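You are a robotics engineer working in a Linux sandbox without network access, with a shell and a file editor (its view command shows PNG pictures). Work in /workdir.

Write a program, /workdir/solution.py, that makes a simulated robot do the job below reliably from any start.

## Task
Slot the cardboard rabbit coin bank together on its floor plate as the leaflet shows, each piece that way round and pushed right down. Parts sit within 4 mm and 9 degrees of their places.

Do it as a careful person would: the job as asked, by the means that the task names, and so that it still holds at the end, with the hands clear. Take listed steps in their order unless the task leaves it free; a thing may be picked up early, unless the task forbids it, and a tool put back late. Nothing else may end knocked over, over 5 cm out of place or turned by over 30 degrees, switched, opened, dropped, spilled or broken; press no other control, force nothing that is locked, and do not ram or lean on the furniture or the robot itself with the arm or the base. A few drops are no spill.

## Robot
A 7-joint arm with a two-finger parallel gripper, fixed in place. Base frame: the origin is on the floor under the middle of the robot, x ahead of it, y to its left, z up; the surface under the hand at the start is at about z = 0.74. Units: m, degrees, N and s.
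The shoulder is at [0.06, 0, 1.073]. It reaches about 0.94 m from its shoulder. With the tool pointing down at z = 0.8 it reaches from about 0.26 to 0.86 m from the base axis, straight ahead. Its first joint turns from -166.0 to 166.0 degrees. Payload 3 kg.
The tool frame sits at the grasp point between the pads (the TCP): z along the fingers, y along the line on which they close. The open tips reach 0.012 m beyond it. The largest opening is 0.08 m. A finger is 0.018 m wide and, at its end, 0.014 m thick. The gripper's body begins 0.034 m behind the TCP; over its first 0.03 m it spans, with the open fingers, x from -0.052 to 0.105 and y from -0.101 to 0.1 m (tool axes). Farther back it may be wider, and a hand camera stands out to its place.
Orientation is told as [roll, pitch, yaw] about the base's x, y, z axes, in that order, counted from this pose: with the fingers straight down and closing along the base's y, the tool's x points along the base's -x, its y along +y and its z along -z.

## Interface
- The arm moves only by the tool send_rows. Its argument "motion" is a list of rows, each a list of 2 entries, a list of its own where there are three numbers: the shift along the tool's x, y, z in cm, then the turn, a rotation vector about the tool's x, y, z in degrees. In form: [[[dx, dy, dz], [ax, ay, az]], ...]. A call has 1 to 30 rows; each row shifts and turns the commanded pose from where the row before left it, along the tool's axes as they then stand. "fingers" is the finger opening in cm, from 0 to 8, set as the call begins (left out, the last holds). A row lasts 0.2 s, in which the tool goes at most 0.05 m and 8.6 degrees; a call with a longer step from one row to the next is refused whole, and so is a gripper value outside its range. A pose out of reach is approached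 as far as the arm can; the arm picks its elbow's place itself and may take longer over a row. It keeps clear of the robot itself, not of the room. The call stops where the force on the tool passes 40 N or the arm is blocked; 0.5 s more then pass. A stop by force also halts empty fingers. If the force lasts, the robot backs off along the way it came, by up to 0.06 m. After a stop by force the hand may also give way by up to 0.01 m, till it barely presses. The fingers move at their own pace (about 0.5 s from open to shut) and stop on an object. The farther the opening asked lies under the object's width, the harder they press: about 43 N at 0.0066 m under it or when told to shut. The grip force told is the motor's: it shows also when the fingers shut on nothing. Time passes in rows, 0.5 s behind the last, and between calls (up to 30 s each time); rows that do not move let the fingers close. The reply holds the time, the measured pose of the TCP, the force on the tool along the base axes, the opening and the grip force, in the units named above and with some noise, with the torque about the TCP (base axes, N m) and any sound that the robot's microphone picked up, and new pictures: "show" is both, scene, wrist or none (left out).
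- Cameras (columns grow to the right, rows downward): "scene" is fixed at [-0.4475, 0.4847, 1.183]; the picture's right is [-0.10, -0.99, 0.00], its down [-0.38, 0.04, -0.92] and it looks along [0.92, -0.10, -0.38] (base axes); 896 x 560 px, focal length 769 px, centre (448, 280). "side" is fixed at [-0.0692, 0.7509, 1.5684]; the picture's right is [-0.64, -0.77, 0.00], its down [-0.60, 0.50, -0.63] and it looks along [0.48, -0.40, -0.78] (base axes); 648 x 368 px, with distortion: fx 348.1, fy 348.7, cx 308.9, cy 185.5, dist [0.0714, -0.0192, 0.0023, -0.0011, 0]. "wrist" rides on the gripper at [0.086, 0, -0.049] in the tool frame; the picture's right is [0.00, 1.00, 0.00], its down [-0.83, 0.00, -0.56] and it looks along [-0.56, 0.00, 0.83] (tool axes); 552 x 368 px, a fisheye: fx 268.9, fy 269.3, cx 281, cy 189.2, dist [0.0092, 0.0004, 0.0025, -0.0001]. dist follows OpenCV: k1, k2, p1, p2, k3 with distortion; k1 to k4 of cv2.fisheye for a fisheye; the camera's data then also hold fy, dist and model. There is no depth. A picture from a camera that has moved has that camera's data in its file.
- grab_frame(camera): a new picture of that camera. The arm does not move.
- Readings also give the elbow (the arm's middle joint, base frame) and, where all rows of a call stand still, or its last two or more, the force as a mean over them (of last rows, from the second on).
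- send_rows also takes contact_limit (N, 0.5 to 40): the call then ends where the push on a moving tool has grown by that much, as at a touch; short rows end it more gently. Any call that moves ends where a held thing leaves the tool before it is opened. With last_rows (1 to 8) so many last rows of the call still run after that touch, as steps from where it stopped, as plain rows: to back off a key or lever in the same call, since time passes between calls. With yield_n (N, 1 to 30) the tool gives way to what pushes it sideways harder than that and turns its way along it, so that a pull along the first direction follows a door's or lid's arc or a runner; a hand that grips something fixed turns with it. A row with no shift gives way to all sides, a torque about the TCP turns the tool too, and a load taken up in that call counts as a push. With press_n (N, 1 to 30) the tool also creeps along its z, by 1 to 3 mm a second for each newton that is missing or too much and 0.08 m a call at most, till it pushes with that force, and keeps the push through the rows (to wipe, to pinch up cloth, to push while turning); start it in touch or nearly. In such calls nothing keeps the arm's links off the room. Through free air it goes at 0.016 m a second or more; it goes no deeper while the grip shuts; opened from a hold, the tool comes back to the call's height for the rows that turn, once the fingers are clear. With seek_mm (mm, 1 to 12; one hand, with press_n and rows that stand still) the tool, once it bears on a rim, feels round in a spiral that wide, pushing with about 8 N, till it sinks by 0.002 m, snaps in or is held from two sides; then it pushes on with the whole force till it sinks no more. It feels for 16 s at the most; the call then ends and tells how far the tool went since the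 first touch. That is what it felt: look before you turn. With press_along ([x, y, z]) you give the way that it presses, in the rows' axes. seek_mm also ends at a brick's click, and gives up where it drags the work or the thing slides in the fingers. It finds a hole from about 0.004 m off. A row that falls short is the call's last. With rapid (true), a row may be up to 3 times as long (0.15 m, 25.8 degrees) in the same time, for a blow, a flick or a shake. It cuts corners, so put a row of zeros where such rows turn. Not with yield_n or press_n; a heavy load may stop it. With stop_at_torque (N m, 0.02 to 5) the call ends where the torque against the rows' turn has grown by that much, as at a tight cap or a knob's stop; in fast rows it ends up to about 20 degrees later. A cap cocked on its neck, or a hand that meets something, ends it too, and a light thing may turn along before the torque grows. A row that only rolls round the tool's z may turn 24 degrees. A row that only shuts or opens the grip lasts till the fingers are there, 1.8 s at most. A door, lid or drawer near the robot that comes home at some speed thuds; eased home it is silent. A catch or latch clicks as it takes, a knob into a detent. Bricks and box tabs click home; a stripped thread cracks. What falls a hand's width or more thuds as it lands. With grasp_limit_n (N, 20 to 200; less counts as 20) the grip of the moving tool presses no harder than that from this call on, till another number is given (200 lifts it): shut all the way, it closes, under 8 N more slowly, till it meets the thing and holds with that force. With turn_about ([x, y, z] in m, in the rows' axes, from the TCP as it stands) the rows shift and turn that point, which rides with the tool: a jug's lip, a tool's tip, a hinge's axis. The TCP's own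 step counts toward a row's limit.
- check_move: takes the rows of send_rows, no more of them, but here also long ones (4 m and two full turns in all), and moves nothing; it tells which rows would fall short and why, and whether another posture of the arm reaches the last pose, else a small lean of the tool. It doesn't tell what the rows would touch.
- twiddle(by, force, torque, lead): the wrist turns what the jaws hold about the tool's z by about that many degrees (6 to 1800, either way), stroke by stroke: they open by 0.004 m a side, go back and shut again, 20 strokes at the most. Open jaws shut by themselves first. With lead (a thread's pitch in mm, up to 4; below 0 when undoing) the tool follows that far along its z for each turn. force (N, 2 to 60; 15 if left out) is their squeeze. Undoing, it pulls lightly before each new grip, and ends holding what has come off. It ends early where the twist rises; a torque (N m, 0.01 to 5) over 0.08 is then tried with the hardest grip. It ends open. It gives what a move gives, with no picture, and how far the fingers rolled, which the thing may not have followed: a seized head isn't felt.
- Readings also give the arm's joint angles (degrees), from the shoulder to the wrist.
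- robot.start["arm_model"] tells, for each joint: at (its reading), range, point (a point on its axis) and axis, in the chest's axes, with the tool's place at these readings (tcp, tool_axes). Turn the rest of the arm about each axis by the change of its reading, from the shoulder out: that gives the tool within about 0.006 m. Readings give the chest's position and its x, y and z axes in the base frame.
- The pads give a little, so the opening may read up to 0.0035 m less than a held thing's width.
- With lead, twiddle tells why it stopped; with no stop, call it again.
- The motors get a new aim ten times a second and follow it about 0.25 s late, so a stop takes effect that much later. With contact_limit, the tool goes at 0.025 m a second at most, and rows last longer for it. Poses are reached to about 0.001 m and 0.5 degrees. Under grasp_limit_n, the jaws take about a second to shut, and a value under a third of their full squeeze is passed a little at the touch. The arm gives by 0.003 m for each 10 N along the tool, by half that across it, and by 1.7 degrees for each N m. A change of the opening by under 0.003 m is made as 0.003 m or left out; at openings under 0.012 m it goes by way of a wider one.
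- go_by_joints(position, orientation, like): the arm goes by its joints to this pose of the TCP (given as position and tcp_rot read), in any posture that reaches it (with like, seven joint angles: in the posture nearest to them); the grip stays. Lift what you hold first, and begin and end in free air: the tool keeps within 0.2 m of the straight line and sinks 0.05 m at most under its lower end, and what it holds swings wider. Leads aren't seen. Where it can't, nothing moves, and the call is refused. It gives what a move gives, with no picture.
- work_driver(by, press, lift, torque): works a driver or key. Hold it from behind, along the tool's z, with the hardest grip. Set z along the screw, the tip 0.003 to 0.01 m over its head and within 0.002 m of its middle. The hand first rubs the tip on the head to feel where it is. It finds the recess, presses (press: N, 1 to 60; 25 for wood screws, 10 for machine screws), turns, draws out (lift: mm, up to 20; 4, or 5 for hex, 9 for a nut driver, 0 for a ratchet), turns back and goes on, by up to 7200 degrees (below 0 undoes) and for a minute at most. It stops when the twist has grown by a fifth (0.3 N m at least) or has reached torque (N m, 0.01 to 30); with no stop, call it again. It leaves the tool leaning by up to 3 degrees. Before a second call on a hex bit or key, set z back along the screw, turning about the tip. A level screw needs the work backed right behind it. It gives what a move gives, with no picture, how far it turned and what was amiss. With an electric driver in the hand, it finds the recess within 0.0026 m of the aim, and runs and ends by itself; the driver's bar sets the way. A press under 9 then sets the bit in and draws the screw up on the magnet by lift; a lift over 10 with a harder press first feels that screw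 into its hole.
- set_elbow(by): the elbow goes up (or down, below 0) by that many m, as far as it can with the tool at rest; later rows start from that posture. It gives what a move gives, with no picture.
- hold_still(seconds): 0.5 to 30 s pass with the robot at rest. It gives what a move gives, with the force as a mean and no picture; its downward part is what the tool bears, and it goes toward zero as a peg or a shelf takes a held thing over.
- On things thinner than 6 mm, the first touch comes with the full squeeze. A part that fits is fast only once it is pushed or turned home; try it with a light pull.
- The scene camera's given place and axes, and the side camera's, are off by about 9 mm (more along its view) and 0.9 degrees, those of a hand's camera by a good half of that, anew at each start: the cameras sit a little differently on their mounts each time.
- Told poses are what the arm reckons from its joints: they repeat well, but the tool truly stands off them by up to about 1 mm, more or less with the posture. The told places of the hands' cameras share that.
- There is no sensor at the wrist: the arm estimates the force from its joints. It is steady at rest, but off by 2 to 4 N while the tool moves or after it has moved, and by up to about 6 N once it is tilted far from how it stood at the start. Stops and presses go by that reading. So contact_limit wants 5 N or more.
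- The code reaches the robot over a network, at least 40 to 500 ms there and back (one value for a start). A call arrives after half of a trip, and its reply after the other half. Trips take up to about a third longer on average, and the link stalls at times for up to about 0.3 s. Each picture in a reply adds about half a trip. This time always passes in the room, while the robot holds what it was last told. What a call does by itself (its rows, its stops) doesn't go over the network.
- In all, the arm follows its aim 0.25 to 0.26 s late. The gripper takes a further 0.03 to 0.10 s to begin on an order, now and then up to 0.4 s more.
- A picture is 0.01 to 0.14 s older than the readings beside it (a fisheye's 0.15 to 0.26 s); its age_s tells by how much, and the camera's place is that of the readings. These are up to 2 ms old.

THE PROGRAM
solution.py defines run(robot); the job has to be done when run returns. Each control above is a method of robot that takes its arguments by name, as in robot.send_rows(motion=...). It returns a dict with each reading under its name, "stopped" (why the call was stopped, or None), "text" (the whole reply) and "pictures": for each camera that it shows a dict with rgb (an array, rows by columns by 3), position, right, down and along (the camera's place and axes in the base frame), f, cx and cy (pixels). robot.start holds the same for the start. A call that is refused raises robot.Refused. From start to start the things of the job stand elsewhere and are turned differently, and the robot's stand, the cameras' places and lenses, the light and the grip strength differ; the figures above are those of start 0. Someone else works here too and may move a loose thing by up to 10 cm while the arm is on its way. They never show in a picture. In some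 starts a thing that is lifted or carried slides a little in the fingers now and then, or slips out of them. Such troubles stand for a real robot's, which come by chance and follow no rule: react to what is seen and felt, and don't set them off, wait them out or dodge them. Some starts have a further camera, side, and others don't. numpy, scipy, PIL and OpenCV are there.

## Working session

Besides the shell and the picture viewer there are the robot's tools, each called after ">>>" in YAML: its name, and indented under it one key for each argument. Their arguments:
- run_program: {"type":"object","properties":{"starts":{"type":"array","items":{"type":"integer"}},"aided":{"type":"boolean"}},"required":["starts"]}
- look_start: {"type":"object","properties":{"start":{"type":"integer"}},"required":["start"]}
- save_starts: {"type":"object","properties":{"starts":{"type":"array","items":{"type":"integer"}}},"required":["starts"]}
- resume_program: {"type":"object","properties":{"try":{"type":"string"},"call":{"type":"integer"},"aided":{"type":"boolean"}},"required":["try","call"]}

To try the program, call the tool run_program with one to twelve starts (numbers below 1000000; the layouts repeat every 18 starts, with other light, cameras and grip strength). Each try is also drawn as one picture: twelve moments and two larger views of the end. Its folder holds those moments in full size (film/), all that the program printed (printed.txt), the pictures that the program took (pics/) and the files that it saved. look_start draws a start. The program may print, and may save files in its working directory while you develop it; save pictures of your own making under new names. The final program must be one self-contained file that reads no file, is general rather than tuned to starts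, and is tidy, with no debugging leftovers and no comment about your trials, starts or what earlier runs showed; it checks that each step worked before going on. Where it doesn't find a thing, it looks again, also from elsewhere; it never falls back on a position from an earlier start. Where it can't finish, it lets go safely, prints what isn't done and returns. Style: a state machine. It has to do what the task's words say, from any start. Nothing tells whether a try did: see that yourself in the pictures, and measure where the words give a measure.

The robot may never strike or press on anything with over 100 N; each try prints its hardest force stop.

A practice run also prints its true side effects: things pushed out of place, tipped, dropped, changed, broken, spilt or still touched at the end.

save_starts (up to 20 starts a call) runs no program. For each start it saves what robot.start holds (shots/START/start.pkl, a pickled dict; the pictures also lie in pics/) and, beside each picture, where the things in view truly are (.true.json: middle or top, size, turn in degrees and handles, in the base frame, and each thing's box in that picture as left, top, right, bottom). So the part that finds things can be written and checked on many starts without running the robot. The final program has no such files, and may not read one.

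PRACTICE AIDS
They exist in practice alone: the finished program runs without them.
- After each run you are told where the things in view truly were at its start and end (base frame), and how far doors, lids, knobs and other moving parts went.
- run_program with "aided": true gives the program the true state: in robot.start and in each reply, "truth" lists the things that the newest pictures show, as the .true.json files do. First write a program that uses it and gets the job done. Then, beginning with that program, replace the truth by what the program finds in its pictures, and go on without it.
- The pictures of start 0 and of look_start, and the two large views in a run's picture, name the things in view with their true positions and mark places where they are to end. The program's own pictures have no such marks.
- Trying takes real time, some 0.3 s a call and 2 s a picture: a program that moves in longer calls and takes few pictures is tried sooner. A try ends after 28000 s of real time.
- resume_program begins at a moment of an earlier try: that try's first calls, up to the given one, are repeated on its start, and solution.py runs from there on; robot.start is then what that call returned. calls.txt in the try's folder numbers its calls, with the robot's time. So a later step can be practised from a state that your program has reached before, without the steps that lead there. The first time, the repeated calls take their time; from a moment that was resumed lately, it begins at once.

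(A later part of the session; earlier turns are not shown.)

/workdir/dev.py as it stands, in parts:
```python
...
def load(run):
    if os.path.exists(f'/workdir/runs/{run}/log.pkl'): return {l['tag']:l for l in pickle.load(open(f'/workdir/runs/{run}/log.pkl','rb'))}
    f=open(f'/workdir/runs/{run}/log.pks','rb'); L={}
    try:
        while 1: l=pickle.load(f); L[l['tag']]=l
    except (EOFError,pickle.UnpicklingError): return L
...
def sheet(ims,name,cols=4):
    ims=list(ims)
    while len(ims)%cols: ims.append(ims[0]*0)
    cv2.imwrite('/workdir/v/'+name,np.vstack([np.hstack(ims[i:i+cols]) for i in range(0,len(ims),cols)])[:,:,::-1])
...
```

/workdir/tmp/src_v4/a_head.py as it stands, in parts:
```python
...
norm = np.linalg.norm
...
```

>>> run_program:
  starts: [400,402,403,404,405,410]
  aided: true

```text
start 400: the program ran to its end; ended at 1320 s after 405 calls; force stops 4, the hardest at 40 N; side effects: none; picture: runs/027_start400/film.png
truly, at the start (base frame, m): rabbit flank middle [0.447, 0.703, 0.789], turned -45.0 degrees; rabbit flank middle [0.344, 0.805, 0.789], turned -45.0 degrees; rabbit chest middle [0.705, 0.445, 0.804], turned -45.0 degrees; rabbit rump middle [0.804, 0.346, 0.797], turned -45.0 degrees; hind foot middle [0.291, 0.519, 0.763], turned -45.0 degrees; hind foot middle [0.221, 0.59, 0.763], turned -45.0 degrees; rabbit tail middle [0.348, 0.575, 0.771], turned -45.0 degrees; front paw middle [0.518, 0.293, 0.768], turned -45.0 degrees; front paw middle [0.581, 0.229, 0.768], turned -45.0 degrees; rabbit carrot middle [0.256, 0.667, 0.763], turned -45.0 degrees; rabbit muzzle middle [0.394, 0.643, 0.788], turned -45.0 degrees; rabbit face middle [0.305, 0.731, 0.783], turned -45.0 degrees; whisker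 piece middle [0.666, 0.257, 0.765], turned -45.0 degrees; rabbit ear middle [0.648, 0.388, 0.793], turned -45.0 degrees; rabbit ear middle [0.708, 0.328, 0.793], turned -45.0 degrees; slotted rabbit back middle [0.578, 0.346, 0.759], turned -45.0 degrees
truly, at the end (base frame, m): rabbit flank middle [0.509, 0.505, 0.788], turned -45.0 degrees; rabbit flank middle [0.47, 0.467, 0.788], turned -45.0 degrees; rabbit chest middle [0.458, 0.517, 0.81], turned -136.0 degrees; rabbit rump middle [0.512, 0.463, 0.803], turned -136.0 degrees; hind foot middle [0.485, 0.565, 0.769], turned -45.0 degrees; hind foot middle [0.371, 0.377, 0.749], turned 125.0 degrees; rabbit tail middle [0.523, 0.452, 0.829], turned -46.0 degrees; front paw middle [0.483, 0.265, 0.768], turned -46.0 degrees; front paw middle [0.546, 0.2, 0.768], turned -46.0 degrees; rabbit carrot middle [0.226, 0.643, 0.763], turned -46.0 degrees; rabbit muzzle middle [0.363, 0.616, 0.788], turned -46.0 degrees; rabbit face middle [0.276, 0.706, 0.783], turned -46.0 degrees; whisker piece middle [0.631, 0.228, 0.765], turned -46.0 degrees; rabbit ear middle [0.614, 0.358, 0.793], turned -46.0 degrees; rabbit ear middle [0.674, 0.298, 0.793], turned -46.0 degrees; slotted rabbit back middle [0.485, 0.49, 0.823], turned 135.0 degrees
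far flank slid 5/7 | far flank:blocked | holder | rump slid 13/0 | rump:blocked | holder | tail slid 5/11 | far foot slid 1/9 | far foot:blocked | holder | near foot slid 1/16 | near foot:blocked | holder | aside | near foot:not in the fin | near foot:not in the fin | near foot:not in the fin | aside | near foot:not in the fin | aside | near foot:not in the fin | aside | GAVE UP
undone ['near foot']
drawn 43.6 probes 25 t 1320.4

start 402: the program ran to its end; ended at 785 s after 187 calls; force stops 0; side effects: none; picture: runs/027_start402/film.png
truly, at the start (base frame, m): rabbit flank middle [0.447, 0.632, 0.789], turned -45.0 degrees; rabbit flank middle [0.344, 0.735, 0.789], turned -45.0 degrees; rabbit chest middle [0.705, 0.374, 0.804], turned -45.0 degrees; rabbit rump middle [0.804, 0.275, 0.797], turned -45.0 degrees; hind foot middle [0.291, 0.448, 0.763], turned -45.0 degrees; hind foot middle [0.221, 0.519, 0.763], turned -45.0 degrees; rabbit tail middle [0.348, 0.505, 0.771], turned -45.0 degrees; front paw middle [0.518, 0.222, 0.768], turned -45.0 degrees; front paw middle [0.581, 0.158, 0.768], turned -45.0 degrees; rabbit carrot middle [0.256, 0.597, 0.763], turned -45.0 degrees; rabbit muzzle middle [0.394, 0.572, 0.788], turned -45.0 degrees; rabbit face middle [0.305, 0.66, 0.783], turned -45.0 degrees; whisker piece middle [0.666, 0.187, 0.765], turned -45.0 degrees; rabbit ear middle [0.648, 0.318, 0.793], turned -45.0 degrees; rabbit ear middle [0.708, 0.257, 0.793], turned -45.0 degrees; slotted rabbit back middle [0.578, 0.275, 0.759], turned -45.0 degrees
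truly, at the end (base frame, m): rabbit flank middle [0.54, 0.463, 0.788], turned -45.0 degrees; rabbit flank middle [0.355, 0.288, 0.745], turned -135.0 degrees; rabbit chest middle [0.705, 0.374, 0.804], turned -45.0 degrees; rabbit rump middle [0.804, 0.275, 0.797], turned -45.0 degrees; hind foot middle [0.291, 0.448, 0.763], turned -45.0 degrees; hind foot middle [0.221, 0.519, 0.763], turned -45.0 degrees; rabbit tail middle [0.348, 0.505, 0.771], turned -45.0 degrees; front paw middle [0.518, 0.222, 0.768], turned -45.0 degrees; front paw middle [0.581, 0.158, 0.768], turned -45.0 degrees; rabbit carrot middle [0.256, 0.597, 0.763], turned -45.0 degrees; rabbit muzzle middle [0.394, 0.572, 0.788], turned -45.0 degrees; rabbit face middle [0.305, 0.66, 0.783], turned -45.0 degrees; whisker piece middle [0.666, 0.187, 0.765], turned -45.0 degrees; rabbit ear middle [0.648, 0.318, 0.793], turned -45.0 degrees; rabbit ear middle [0.708, 0.258, 0.793], turned -45.0 degrees; slotted rabbit back middle [0.578, 0.275, 0.759], turned -45.0 degrees
far flank slid 14/6 | far flank:blocked | holder | near flank slid 11/4 | near flank:blocked | holder | aside | aside | GAVE UP
undone ['near flank']
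drawn 0.0 probes 12 t 784.8

start 403: the program ran to its end; ended at 1147 s after 314 calls; force stops 0; side effects: none; picture: runs/027_start403/film.png
truly, at the start (base frame, m): rabbit flank middle [0.447, 0.632, 0.789], turned -45.0 degrees; rabbit flank middle [0.344, 0.735, 0.789], turned -45.0 degrees; rabbit chest middle [0.705, 0.374, 0.804], turned -45.0 degrees; rabbit rump middle [0.804, 0.275, 0.797], turned -45.0 degrees; hind foot middle [0.291, 0.448, 0.763], turned -45.0 degrees; hind foot middle [0.221, 0.519, 0.763], turned -45.0 degrees; rabbit tail middle [0.348, 0.505, 0.771], turned -45.0 degrees; front paw middle [0.518, 0.222, 0.768], turned -45.0 degrees; front paw middle [0.581, 0.158, 0.768], turned -45.0 degrees; rabbit carrot middle [0.256, 0.597, 0.763], turned -45.0 degrees; rabbit muzzle middle [0.394, 0.572, 0.788], turned -45.0 degrees; rabbit face middle [0.305, 0.66, 0.783], turned -45.0 degrees; whisker piece middle [0.666, 0.187, 0.765], turned -45.0 degrees; rabbit ear middle [0.648, 0.318, 0.793], turned -45.0 degrees; rabbit ear middle [0.708, 0.258, 0.793], turned -45.0 degrees; slotted rabbit back middle [0.578, 0.275, 0.759], turned -45.0 degrees
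truly, at the end (base frame, m): rabbit flank middle [0.447, 0.429, 0.76], turned -61.0 degrees; rabbit flank middle [0.258, 0.365, 0.782], turned -88.0 degrees; rabbit chest middle [0.285, 0.403, 0.813], turned -178.0 degrees; rabbit rump middle [0.287, 0.332, 0.788], turned -177.0 degrees; hind foot middle [0.287, 0.452, 0.767], turned -45.0 degrees; hind foot middle [0.221, 0.519, 0.763], turned -45.0 degrees; rabbit tail middle [0.289, 0.309, 0.809], turned -85.0 degrees; front paw middle [0.518, 0.222, 0.768], turned -45.0 degrees; front paw middle [0.581, 0.158, 0.768], turned -45.0 degrees; rabbit carrot middle [0.256, 0.597, 0.763], turned -45.0 degrees; rabbit muzzle middle [0.394, 0.572, 0.788], turned -45.0 degrees; rabbit face middle [0.305, 0.66, 0.783], turned -45.0 degrees; whisker piece middle [0.666, 0.187, 0.765], turned -45.0 degrees; rabbit ear middle [0.648, 0.318, 0.793], turned -45.0 degrees; rabbit ear middle [0.708, 0.257, 0.793], turned -45.0 degrees; slotted rabbit back middle [0.469, 0.46, 0.757], turned 168.0 degrees
chest slid 5/0 | rump slid 7/2 | tail slid 3/12 | tail:blocked | holder | aside | aside | far foot slid 1/18 | far foot:blocked | holder | far foot:stopped in row | far foot:not in the fin | GAVE UP
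undone ['far foot']
drawn 0.0 probes 12 t 1147.2

start 404: the program ran to its end; ended at 1950 s after 545 calls; force stops 0; side effects: none; picture: runs/027_start404/film.png
truly, at the start (base frame, m): rabbit flank middle [0.412, 0.667, 0.789], turned -45.0 degrees; rabbit flank middle [0.309, 0.77, 0.789], turned -45.0 degrees; rabbit chest middle [0.67, 0.409, 0.804], turned -45.0 degrees; rabbit rump middle [0.769, 0.31, 0.797], turned -45.0 degrees; hind foot middle [0.256, 0.484, 0.763], turned -45.0 degrees; hind foot middle [0.185, 0.554, 0.763], turned -45.0 degrees; rabbit tail middle [0.313, 0.54, 0.771], turned -45.0 degrees; front paw middle [0.482, 0.257, 0.768], turned -45.0 degrees; front paw middle [0.546, 0.194, 0.768], turned -45.0 degrees; rabbit carrot middle [0.221, 0.632, 0.763], turned -45.0 degrees; rabbit muzzle middle [0.358, 0.608, 0.788], turned -45.0 degrees; rabbit face middle [0.27, 0.696, 0.783], turned -45.0 degrees; whisker piece middle [0.631, 0.222, 0.765], turned -45.0 degrees; rabbit ear middle [0.613, 0.353, 0.793], turned -45.0 degrees; rabbit ear middle [0.673, 0.293, 0.793], turned -45.0 degrees; slotted rabbit back middle [0.542, 0.31, 0.759], turned -45.0 degrees
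truly, at the end (base frame, m): rabbit flank middle [0.505, 0.498, 0.788], turned -45.0 degrees; rabbit flank middle [0.467, 0.46, 0.788], turned -45.0 degrees; rabbit chest middle [0.454, 0.51, 0.81], turned -135.0 degrees; rabbit rump middle [0.508, 0.457, 0.803], turned -135.0 degrees; hind foot middle [0.48, 0.558, 0.769], turned -45.0 degrees; hind foot middle [0.407, 0.485, 0.769], turned -46.0 degrees; rabbit tail middle [0.52, 0.445, 0.83], turned -45.0 degrees; front paw middle [0.47, 0.547, 0.802], turned -45.0 degrees; front paw middle [0.417, 0.495, 0.802], turned -45.0 degrees; rabbit carrot middle [0.436, 0.527, 0.812], turned 45.0 degrees; rabbit muzzle middle [0.382, 0.376, 0.749], turned -135.0 degrees; rabbit face middle [0.27, 0.695, 0.783], turned -45.0 degrees; whisker piece middle [0.631, 0.222, 0.765], turned -45.0 degrees; rabbit ear middle [0.613, 0.353, 0.793], turned -45.0 degrees; rabbit ear middle [0.673, 0.293, 0.793], turned -45.0 degrees; slotted rabbit back middle [0.482, 0.484, 0.823], turned 135.0 degrees
far flank slid 15/9 | far flank:blocked | holder | near flank slid 6/7 | near flank:blocked | holder | rump slid 11/0 | rump:blocked | holder | tail slid 5/10 | far paw slid 11/61 | far paw:not seen in it | aside | aside | aside | muzzle slid 14/1 | muzzle:blocked | holder | muzzle:not in the fin | aside | aside | aside | aside | aside | aside | muzzle:stopped in row | aside | GAVE UP
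undone ['muzzle']
drawn 0.0 probes 26 t 1950.1

start 405: the program ran to its end; ended at 1189 s after 347 calls; force stops 0; side effects: none; picture: runs/027_start405/film.png
truly, at the start (base frame, m): rabbit flank middle [0.447, 0.632, 0.789], turned -45.0 degrees; rabbit flank middle [0.344, 0.735, 0.789], turned -45.0 degrees; rabbit chest middle [0.705, 0.374, 0.804], turned -45.0 degrees; rabbit rump middle [0.804, 0.275, 0.797], turned -45.0 degrees; hind foot middle [0.291, 0.448, 0.763], turned -45.0 degrees; hind foot middle [0.221, 0.519, 0.763], turned -45.0 degrees; rabbit tail middle [0.348, 0.505, 0.771], turned -45.0 degrees; front paw middle [0.518, 0.222, 0.768], turned -45.0 degrees; front paw middle [0.581, 0.158, 0.768], turned -45.0 degrees; rabbit carrot middle [0.256, 0.597, 0.763], turned -45.0 degrees; rabbit muzzle middle [0.394, 0.572, 0.788], turned -45.0 degrees; rabbit face middle [0.305, 0.66, 0.783], turned -45.0 degrees; whisker piece middle [0.666, 0.187, 0.765], turned -45.0 degrees; rabbit ear middle [0.648, 0.318, 0.793], turned -45.0 degrees; rabbit ear middle [0.708, 0.257, 0.793], turned -45.0 degrees; slotted rabbit back middle [0.578, 0.275, 0.759], turned -45.0 degrees
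truly, at the end (base frame, m): rabbit flank middle [0.542, 0.463, 0.788], turned -46.0 degrees; rabbit flank middle [0.503, 0.426, 0.788], turned -46.0 degrees; rabbit chest middle [0.492, 0.476, 0.81], turned -136.0 degrees; rabbit rump middle [0.545, 0.422, 0.803], turned -136.0 degrees; hind foot middle [0.518, 0.523, 0.769], turned -45.0 degrees; hind foot middle [0.444, 0.451, 0.769], turned -47.0 degrees; rabbit tail middle [0.556, 0.41, 0.83], turned -46.0 degrees; front paw middle [0.497, 0.522, 0.785], turned -42.0 degrees; front paw middle [0.581, 0.159, 0.768], turned -45.0 degrees; rabbit carrot middle [0.257, 0.598, 0.763], turned -45.0 degrees; rabbit muzzle middle [0.394, 0.573, 0.788], turned -45.0 degrees; rabbit face middle [0.307, 0.662, 0.783], turned -45.0 degrees; whisker piece middle [0.666, 0.187, 0.765], turned -45.0 degrees; rabbit ear middle [0.648, 0.317, 0.793], turned -45.0 degrees; rabbit ear middle [0.708, 0.258, 0.793], turned -45.0 degrees; slotted rabbit back middle [0.518, 0.449, 0.823], turned 134.0 degrees
far flank slid 16/7 | far flank:blocked | holder | near flank slid 9/3 | near flank:blocked | holder | chest slid 5/0 | rump slid 11/0 | rump:blocked | holder | rump:out of reach | near foot slid 1/12 | near foot:blocked | holder | far paw slid 11/54 | far paw:not seen in it | GAVE UP
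undone ['far paw']
drawn 0.0 probes 25 t 1189.0

start 410: the program ran to its end; ended at 1466 s after 399 calls; force stops 1, the hardest at 40 N; side effects: none; picture: runs/027_start410/film.png
truly, at the start (base frame, m): rabbit flank middle [0.447, 0.632, 0.789], turned -45.0 degrees; rabbit flank middle [0.344, 0.735, 0.789], turned -45.0 degrees; rabbit chest middle [0.705, 0.374, 0.804], turned -45.0 degrees; rabbit rump middle [0.804, 0.275, 0.797], turned -45.0 degrees; hind foot middle [0.291, 0.448, 0.763], turned -45.0 degrees; hind foot middle [0.221, 0.519, 0.763], turned -45.0 degrees; rabbit tail middle [0.348, 0.505, 0.771], turned -45.0 degrees; front paw middle [0.518, 0.222, 0.768], turned -45.0 degrees; front paw middle [0.581, 0.158, 0.768], turned -45.0 degrees; rabbit carrot middle [0.256, 0.597, 0.763], turned -45.0 degrees; rabbit muzzle middle [0.394, 0.572, 0.788], turned -45.0 degrees; rabbit face middle [0.305, 0.66, 0.783], turned -45.0 degrees; whisker piece middle [0.666, 0.187, 0.765], turned -45.0 degrees; rabbit ear middle [0.648, 0.318, 0.793], turned -45.0 degrees; rabbit ear middle [0.708, 0.258, 0.793], turned -45.0 degrees; slotted rabbit back middle [0.578, 0.275, 0.759], turned -45.0 degrees
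truly, at the end (base frame, m): rabbit flank middle [0.541, 0.462, 0.788], turned -45.0 degrees; rabbit flank middle [0.503, 0.424, 0.788], turned -45.0 degrees; rabbit chest middle [0.464, 0.515, 0.787], turned -141.0 degrees; rabbit rump middle [0.545, 0.421, 0.803], turned -135.0 degrees; hind foot middle [0.516, 0.52, 0.764], turned 132.0 degrees; hind foot middle [0.441, 0.448, 0.764], turned 131.0 degrees; rabbit tail middle [0.557, 0.41, 0.833], turned -45.0 degrees; front paw middle [0.502, 0.527, 0.782], turned 129.0 degrees; front paw middle [0.446, 0.48, 0.782], turned 131.0 degrees; rabbit carrot middle [0.439, 0.551, 0.76], turned 31.0 degrees; rabbit muzzle middle [0.394, 0.572, 0.788], turned -45.0 degrees; rabbit face middle [0.306, 0.661, 0.783], turned -45.0 degrees; whisker piece middle [0.666, 0.187, 0.765], turned -45.0 degrees; rabbit ear middle [0.648, 0.318, 0.793], turned -45.0 degrees; rabbit ear middle [0.709, 0.257, 0.793], turned -45.0 degrees; slotted rabbit back middle [0.517, 0.446, 0.827], turned 135.0 degrees
far flank slid 8/10 | far flank:blocked | holder | near flank slid 5/6 | near flank:blocked | holder | rump slid 5/0 | tail:stopped in row | holder | near foot slid 1/15 | near foot:blocked | holder | carrot slid 3/19 | carrot:not seen in it | carrot:not seen in it | carrot:no grip fits | carrot:no grip fits | carrot:no grip fits | carrot:no grip fits | carrot:no grip fits | carrot:no grip fits | carrot:no grip fits
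undone ['carrot']
drawn 0.0 probes 23 t 1466.1
```

```bash
cd /workdir && cat > lg2.sh <<'E'
grep -v "^   pic" runs/$1/log.txt | sed -n "/== carry $2/,\$p" | grep "!!\|found\|examine \[\|grip span\|lower\|down \[\|STOP\|verify \[\|== push" | grep -v "force on the tool changed by" | awk '/found/{n++; if(n>1)next} !/found/{n=0} /lower/{printf " %s",$NF; l=1; next} {if(l)print ""; l=0; print}' | sed 's/ j \[[^]]*\]//; s/; the commanded.*//; s/  */ /g' | cut -c1-170 | head -${3:-40}
E
sh lg2.sh 027_start400 "far foot" 22; echo; sh lg2.sh 027_start402 "far flank" 24; echo;  sh lg2.sh 027_start403 "tail" 34
```

```text
!! slid 0.8558537744648528 8.920950503776227
 18.59 18.59 18.39 17.99 18.28 17.59 17.59
!! blocked
 down [ 1.6 0. -3.3 0.1 -0.2 0.2] 0.0
 found 0.69 share 0.65 [-162.9 -160.2 16.8] n [ 0. 100. 1.]
 examine [ 0.3 0.5 -1. 0.1 0.6 0.9] 0.74
 grip span 4.0 tool [-163.1 -160.2 31.8 0.9 -17. 0.7] aside None
 0.19
 verify [ 0.3 -0. -0. 0.1 -0.2 -0.1] 0.77
 verify [ 0.3 -0. -0. 0.1 -0.2 -0.1] 0.77
 verify [ 0.3 -0.3 3.7 -0.1 -1. 3.9] 0.47
 verify [ 0. -0.1 7.9 -0.1 -0.6 5.7] 0.08
 grip span 4.0 tool [-262.8 -159.8 28.8 0. -25.3 -0.1] aside None
!! slid 1.3975275848251192 15.577722051449925
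 21.97 20.98 20.67 20.48 20.77 19.88 20.17
!! blocked
 down [ 6.5 -1.1 -14.1 -0. 0.1 0.3] 0.0
 found 1.52 share 0.79 [-265.1 -176.6 10.6] n [ -1. -61. 79.]
 examine [-0.1 -0.1 -0.1 1.3 0.1 1.1] 0.71
 grip span 60.5 tool [-265.3 -180.5 18. 10.8 -11.2 87.3] aside [ -13.2 -162. 7.5 -0. 127.3 127.3]
 down [ 0.2 -0. -0.1 -0. 0.1 0.2] 0.0
 found 1.90 share 0.95 [ 2.4 -161.7 2.7] n [ -1. 0. 100.]

!! slid 14.197226209533959 5.8079650456417005
 19.83 19.83 19.93 19.63 19.93 19.93 19.93
!! blocked
 down [ 0.4 -0.7 -17.8 -0.1 -0.1 0. ] 0.0
 found 0.97 share 0.68 [-183.7 80.7 43.6] n [ 1. 100. 1.]
 examine [-0.2 -0.6 0.6 -0.5 0.3 0.2] 0.94
 grip span 4.0 tool [-186.9 80.4 59.7 -0.1 5.4 -0.3] aside None
 -0.4
 verify [-0.5 0.3 0. 0.4 -0.2 0. ] 0.94
 verify [-0.5 0.3 0. 0.4 -0.2 0. ] 0.94
 verify [-0.6 -0.3 1.2 1. -0.3 -0. ] 0.84
 verify [-0.5 -0.2 8.1 -0.4 -0.2 -0.7] 0.33
 grip span 4.0 tool [-331. 79.9 57.2 0.3 0.1 -0.1] aside None
!! slid 11.243293519594095 4.145595448340742
 15.91 18.11 15.81 14.11 17.91 16.01 16.71
!! blocked
 down [ 0.7 -1.6 -27.7 0.2 0.1 0.4] 0.0
 found 1.36 share 0.65 [-326.2 42.1 19.3] n [ -0. 2. 100.]
 examine [ 0.4 0.1 -0.1 0.4 -0.2 -0.1] 0.58
 grip span 66.0 tool [-361.6 41.6 29.9 -0.5 0.1 0.7] aside [ 3.2 -166.1 2.8 -0. 127.3 127.3]
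 down [ 0.1 0.2 -0.4 0.1 -0.1 -0.2] 0.0
 found 1.90 share 0.93 [ -2.7 -133.1 2.8] n [ 0. -1. 100.]
 examine [-0.1 -0. -0.1 0.3 -0.1 0. ] 0.85
 grip span 66.0 tool [ -23.7 -132.9 15.9 0.1 -49.9 -0.1] aside [ 31.4 -155.4 52. 0. -90. 0. ]

!! slid 3.2358187014008872 12.083195908671003
 22.91 23.01 23.11 23.41 21.82 22.91 23.12
!! blocked
 down [ 9.4 -0.4 -15.8 0.1 0.2 0.1] 0.0
 found 0.93 share 0.81 [-162.2 -55.6 12.9] n [ 2. -54. -84.]
 examine [-0. 0.5 -0. 2.5 -0.2 -1.9] 0.8
 grip span 53.7 tool [-160.2 -51.8 20.2 0.3 8.9 105.7] aside [ -14.7 -174.8 7.5 -80.9 -46.7 46.7]
 down [-0.7 0.1 -0.3 -0.1 0.2 0.1] 0.0
 found 0.97 share 0.90 [ -0.9 -165.8 2.7] n [ 1. 0. -100.]
 examine [-0.3 -0.2 -0.2 -0.1 -0.6 -0.2] 0.8
 grip span 57.6 tool [ -3.5 -164.5 16.3 -27.2 13.8 119.9] aside [ -8.7 -180.2 28.7 18.4 -31.8 58. ]
 down [-0.2 0.3 0.1 -0. -0.1 -0.1] 0.0
 found 1.52 share 0.88 [ -1.2 -166.9 20.7] n [-88. 48. 0.]
 examine [ 0.1 0. 0.1 -0.6 0. 0.2] 0.87
 grip span 4.0 tool [ -0.6 -165.6 38.1 5.7 2.9 -118.7] aside None
 -0.37
 verify [ 0.9 0. -0.3 -0.1 0.7 -2. ] 0.6
 verify [ 0.9 0. -0.3 -0.1 0.7 -2. ] 0.6
 verify [ 0.4 -0.1 3.7 -0.8 0.6 -8. ] 0.32
 verify [ 0.2 0.1 8. 0.1 0.1 -3.8] 0.07
 grip span 4.0 tool [-162.8 -160.6 29.1 0. -24.7 0.1] aside None
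!! slid 0.8120339656741568 18.111758988488898
 22.98 23.08 22.97 22.98 23.07 22.78 22.87
!! blocked
 down [ 18.7 -0.5 -43.3 -0.1 0. 0.2] 0.0
 found 1.03 share 0.27 [-90.5 -67.2 9.3] n [43. 22. 88.]
 examine [-1. 0.9 -0.4 -0.7 -0.9 -4.7] 0.27
 found 0.86 share 0.28 [-89.4 -67. 12. ] n [27. 18. 95.]
 examine [-0.7 0.3 0.5 -2.2 -4.1 -2.6] 0.36
 grip span 59.9 tool [ -87.9 -70.9 21. 6.9 13.5 -118. ] aside [ -13.2 -162. 7.5 -0. 127.3 127.3]
 found 1.08 share 0.26 [-90.6 -70. 10.6] n [53. 49. 69.]
 examine [-0. 1.1 0.3 0.1 -3.1 -3. ] 0.29
 found 0.88 share 0.35 [-89.2 -67.1 14.1] n [12. 15. 98.]
 examine [-0.3 -0.1 0.8 -0.2 -2.1 0.7] 0.36
```

```bash
cd /workdir && sh lg2.sh 027_start404 "far paw" 9; echo; sh lg2.sh 027_start404 "muzzle" 26; echo; sh lg2.sh 027_start405 "far paw" 12; echo;  sh lg2.sh 027_start410 "tail" 34
```

```text
!! slid 10.952449603679948 60.609749029749985
 1.57
 verify [ 0. 0.1 0.1 -0.2 0.5 -4.2] 0.14
 verify [ 0. 0.1 0.1 -0.2 0.5 -4.2] 0.14
 verify [ 0. -0.1 3.9 -0. -0.2 2.1] 0.09
 verify [ 0. 0.1 8.1 0.2 0.2 -2.9] 0.03
!! not seen in its place
 found 0.12 share 0.29 [-54.2 36.4 60.4] n [ -1. 100. -0.]
 examine [ 0.2 -0.1 -0.1 0.6 0.6 -0.5] 0.74

!! slid 14.326723243299604 1.1495379784475592
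 14.28 14.38 14.18 14.38 14.28 14.29 14.18
!! blocked
 down [ 0.9 -1. -34.2 0.3 -0.1 0.2] 0.0
 found 1.50 share 0.69 [-214.5 31.4 14.6] n [ 11. -34. -94.]
 examine [-0.3 0.1 -0. 0.1 0.3 -0.1] 0.7
 grip span 69.9 tool [-214.6 31. 25. -1.9 -10.8 86.1] aside [ 40.1 -139.5 7.5 -29.6 -110.4 110.4]
 call 1 {'fingers': 0, 'grasp_limit_n': 20} t 1322.2 F [-2.4, 2.2, 7.7] w 0.0336 5.8 STOP stopped in row 1: the held thing left the tool
!! not in the fingers
 call 5 {} t 1328.2 F [-1.1, -0.3, 1.7] w 0.0306 0.1 STOP stopped in row 2: the held thing left the tool
 found 1.32 share 0.68 [-192.5 12.2 22.4] n [ 4. -53. -85.]
 examine [-0. 1.1 -0.5 2.7 0.4 -0.6] 0.74
 grip span 54.0 tool [-206.6 9.9 33. 5.6 -14.2 -112.6] aside [ -0.7 -155.5 19.3 19. 70.8 -25.8]
 down [ 1.2 0.1 -0.7 -0.1 0.4 0.3] 0.0
 found 1.47 share 0.86 [ -21. -187.7 2.6] n [ 0. 0. 100.]
 examine [-0.3 -0. -0.2 -0.1 0.1 0.3] 0.84
 grip span 68.9 tool [ -18.6 -186.9 15.9 72.8 -5.3 156.2] aside [ -57.4 -169.2 39. -40.1 -23.2 -114.7]
 down [-0. 0.1 -0.6 0. 0. -0.1] 0.0
 found 1.83 share 0.88 [ -78.6 -146.1 2.8] n [ -1. 0. 100.]
 examine [ 0.1 -0. 0. -0.2 -0.1 0.2] 0.81
 grip span 60.3 tool [ -86. -135. 13.4 -0.1 -0.3 40. ] aside [ 9.9 -139.5 2.8 87.8 23.5 23.5]
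 down [-0.4 0.3 -0.3 0.1 0. -0.1] 0.0
 found 1.81 share 0.86 [ -1.2 -146.5 2.7] n [ 1. 0. 100.]
 examine [-0.1 0. 0.2 0.1 0.1 0.1] 0.84
 grip span 68.9 tool [ 3.4 -149.5 16. 69.5 -10.5 148.1] aside [ -57.4 -169.2 39. -40.1 -23.2 -114.7]
 down [-0.2 -0.7 -0.5 0.2 0.1 -0.2] 0.0

!! slid 10.514676763759951 54.231064326409864
 36.22 2.12
 verify [ 0.1 0.1 0.1 -0.1 0.2 -0.3] 0.1
 verify [ 0.1 0.1 0.1 -0.1 0.2 -0.3] 0.1
 verify [ 0.2 -0.1 3.9 0.2 -0.1 4.9] 0.07
 verify [ 0.1 0.2 8.3 -0. 0.3 -2.7] 0.15
!! not seen in its place
 found 0.97 share 0.28 [ 60.2 159.2 21. ] n [-42. 83. 36.]
 examine [-0.5 -0.9 -2.6 -1.6 0.4 -3.3] 0.17
 found 0.11 share 0.36 [-52.9 34.6 65.2] n [ 2. 100. 8.]
 examine [0.9 0.7 0.3 2.1 0. 2.5] 0.19
 found 0.37 share 0.33 [-52.2 -2.1 61.3] n [72. 69. -8.]

 call 1 {'fingers': 0} t 551.4 F [-1.4, 2.1, 3.6] w 0.004 2.4 STOP stopped in row 1: the force on the tool passed its limit at 40 N (the readings are from after the stop)
!! stopped in row 1: the force on the tool passed its limit at 40 N (the readings are from after the stop)
 down [ 5.8 0.2 -8.7 0.2 -0.1 0. ] 0.0
 found 0.88 share 0.69 [-160.2 -79.7 28.2] n [ -1. 100. 1.]
 examine [-0.2 0.2 -0.5 -1.8 -1.2 0.4] 0.73
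 grip span 4.0 tool [-153.3 -79.3 46.5 -22.9 -1.9 -178.3] aside None
 -0.58
 verify [ 0.4 0.4 -0.5 0.1 1.7 1.1] 0.71
 verify [ 0.4 0.4 -0.5 0.1 1.7 1.1] 0.71
 verify [ 0.1 -0.3 3.8 -0.6 1.5 -5.5] 0.25
 verify [ 0.1 0.1 8. 0.1 -0.4 1.5] 0.12
 grip span 4.0 tool [-162.7 -160.6 29.1 0. -24.6 0.1] aside None
 0.22
 verify [ 0.2 0.1 0.1 0.1 -0.1 -0.4] 0.77
 verify [ 0.2 0.1 0.1 0.1 -0.1 -0.4] 0.77
 verify [ 0.2 -0.4 3.6 0.2 -0.8 3.1] 0.59
 verify [ 0.1 -0.1 7.9 -0.5 -1. 7.9] 0.26
 grip span 4.0 tool [-262.8 -160.6 29. 0. -24.7 0. ] aside None
!! slid 0.9886783037342346 15.001638081120477
 21.4 21.0 21.3 20.91 21.2 21.0 21.1
!! blocked
 down [ 2.8 -0.4 -6.5 0. 0. 0.3] 0.0
 found 0.73 share 0.69 [-264.6 -160.5 17.2] n [ -0. 100. 2.]
 examine [ 0.2 0.9 -1.3 -0.3 1.5 1. ] 0.69
 grip span 4.0 tool [-264.6 -160.1 32.3 0.9 -15.8 0.9] aside None
 -0.49
 verify [-0.1 0.1 -0.1 0.3 0.1 0. ] 0.75
 verify [-0.1 0.1 -0.1 0.3 0.1 0. ] 0.75
 verify [ 0.2 -0.5 3.5 -0.9 -1.1 2.9] 0.49
 verify [ 0.1 -0. 8. -0.1 0.1 -2.9] 0.04
 grip span 4.0 tool [ 146.1 -159.9 27.6 0. -0.5 -0.1] aside None
 -0.38
 verify [-0.4 0.1 -0.1 -0. -1.3 -0.7] 0.7
 verify [-0.4 0.1 -0.1 -0. -1.3 -0.7] 0.7
```

```bash
cd /workdir && python - <<'E'
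from dev import *
import json
ims=[]; rows=[]
for n in sorted(os.listdir('shots'),key=int):
    s=pickle.load(open(f'shots/{n}/start.pkl','rb')); p=s['pictures']['scene']
    T=json.load(open(glob.glob(f'shots/{n}/pics/*scene.true.json')[0])); T=T if isinstance(T,list) else T.get('things',T)
    c=np.mean([t['centre'] for t in T if 'centre' in t],0)
    rows.append((n,np.round(p['position'],2),np.round(p['along'],2),round(p['f']),p['rgb'].shape[:2],p.get('model'),round(1000*norm(c-p['position'])/p['f'],2),'side' in s['pictures']))
    if int(n) in (300,303,306,309,312,315): ims.append(cv2.resize(p['rgb'],(640,400),interpolation=cv2.INTER_AREA))
for r in rows[-59::4]: print(*r)
print('mm/px',np.percentile([r[6] for r in rows],[0,25,50,75,100]))
sheet(ims,'scenes.png',3)
E
```

```text
300 [-0.28  0.73  1.24] [ 0.81 -0.37 -0.47] 763 (560, 896) None 1.22 True
304 [-0.31  0.85  1.23] [ 0.81 -0.4  -0.43] 696 (560, 896) None 1.34 True
308 [-0.51  1.05  1.29] [ 0.76 -0.55 -0.35] 769 (560, 896) None 1.66 True
312 [-0.37  0.48  1.12] [ 0.95 -0.06 -0.31] 769 (560, 896) None 1.21 True
316 [-0.71  0.26  1.41] [ 0.9   0.11 -0.42] 769 (560, 896) None 1.69 True
320 [-0.31  0.78  1.06] [ 0.9  -0.38 -0.21] 769 (560, 896) None 1.19 True
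324 [-0.35  0.82  1.08] [ 0.84 -0.47 -0.26] 769 (560, 896) None 1.18 True
328 [ 0.47 -0.39  1.16] [-0.    0.95 -0.31] 763 (560, 896) None 1.25 True
332 [-0.37  0.68  1.1 ] [ 0.93 -0.24 -0.27] 769 (560, 896) None 1.19 True
336 [-0.4   0.52  1.07] [ 0.96 -0.13 -0.26] 769 (560, 896) None 1.18 True
340 [-0.35  0.83  1.17] [ 0.86 -0.37 -0.37] 751 (560, 896) None 1.23 True
344 [-0.37  0.59  1.16] [ 0.91 -0.21 -0.36] 769 (560, 896) None 1.21 True
348 [-0.37  0.61  1.05] [ 0.96 -0.19 -0.2 ] 769 (560, 896) None 1.19 True
352 [-0.47  0.59  1.06] [ 0.97 -0.17 -0.2 ] 769 (560, 896) None 1.23 True
356 [-0.33  0.71  1.13] [ 0.91 -0.3  -0.3 ] 769 (560, 896) None 1.21 True
mm/px [1.17 1.2  1.22 1.32 1.75]
```

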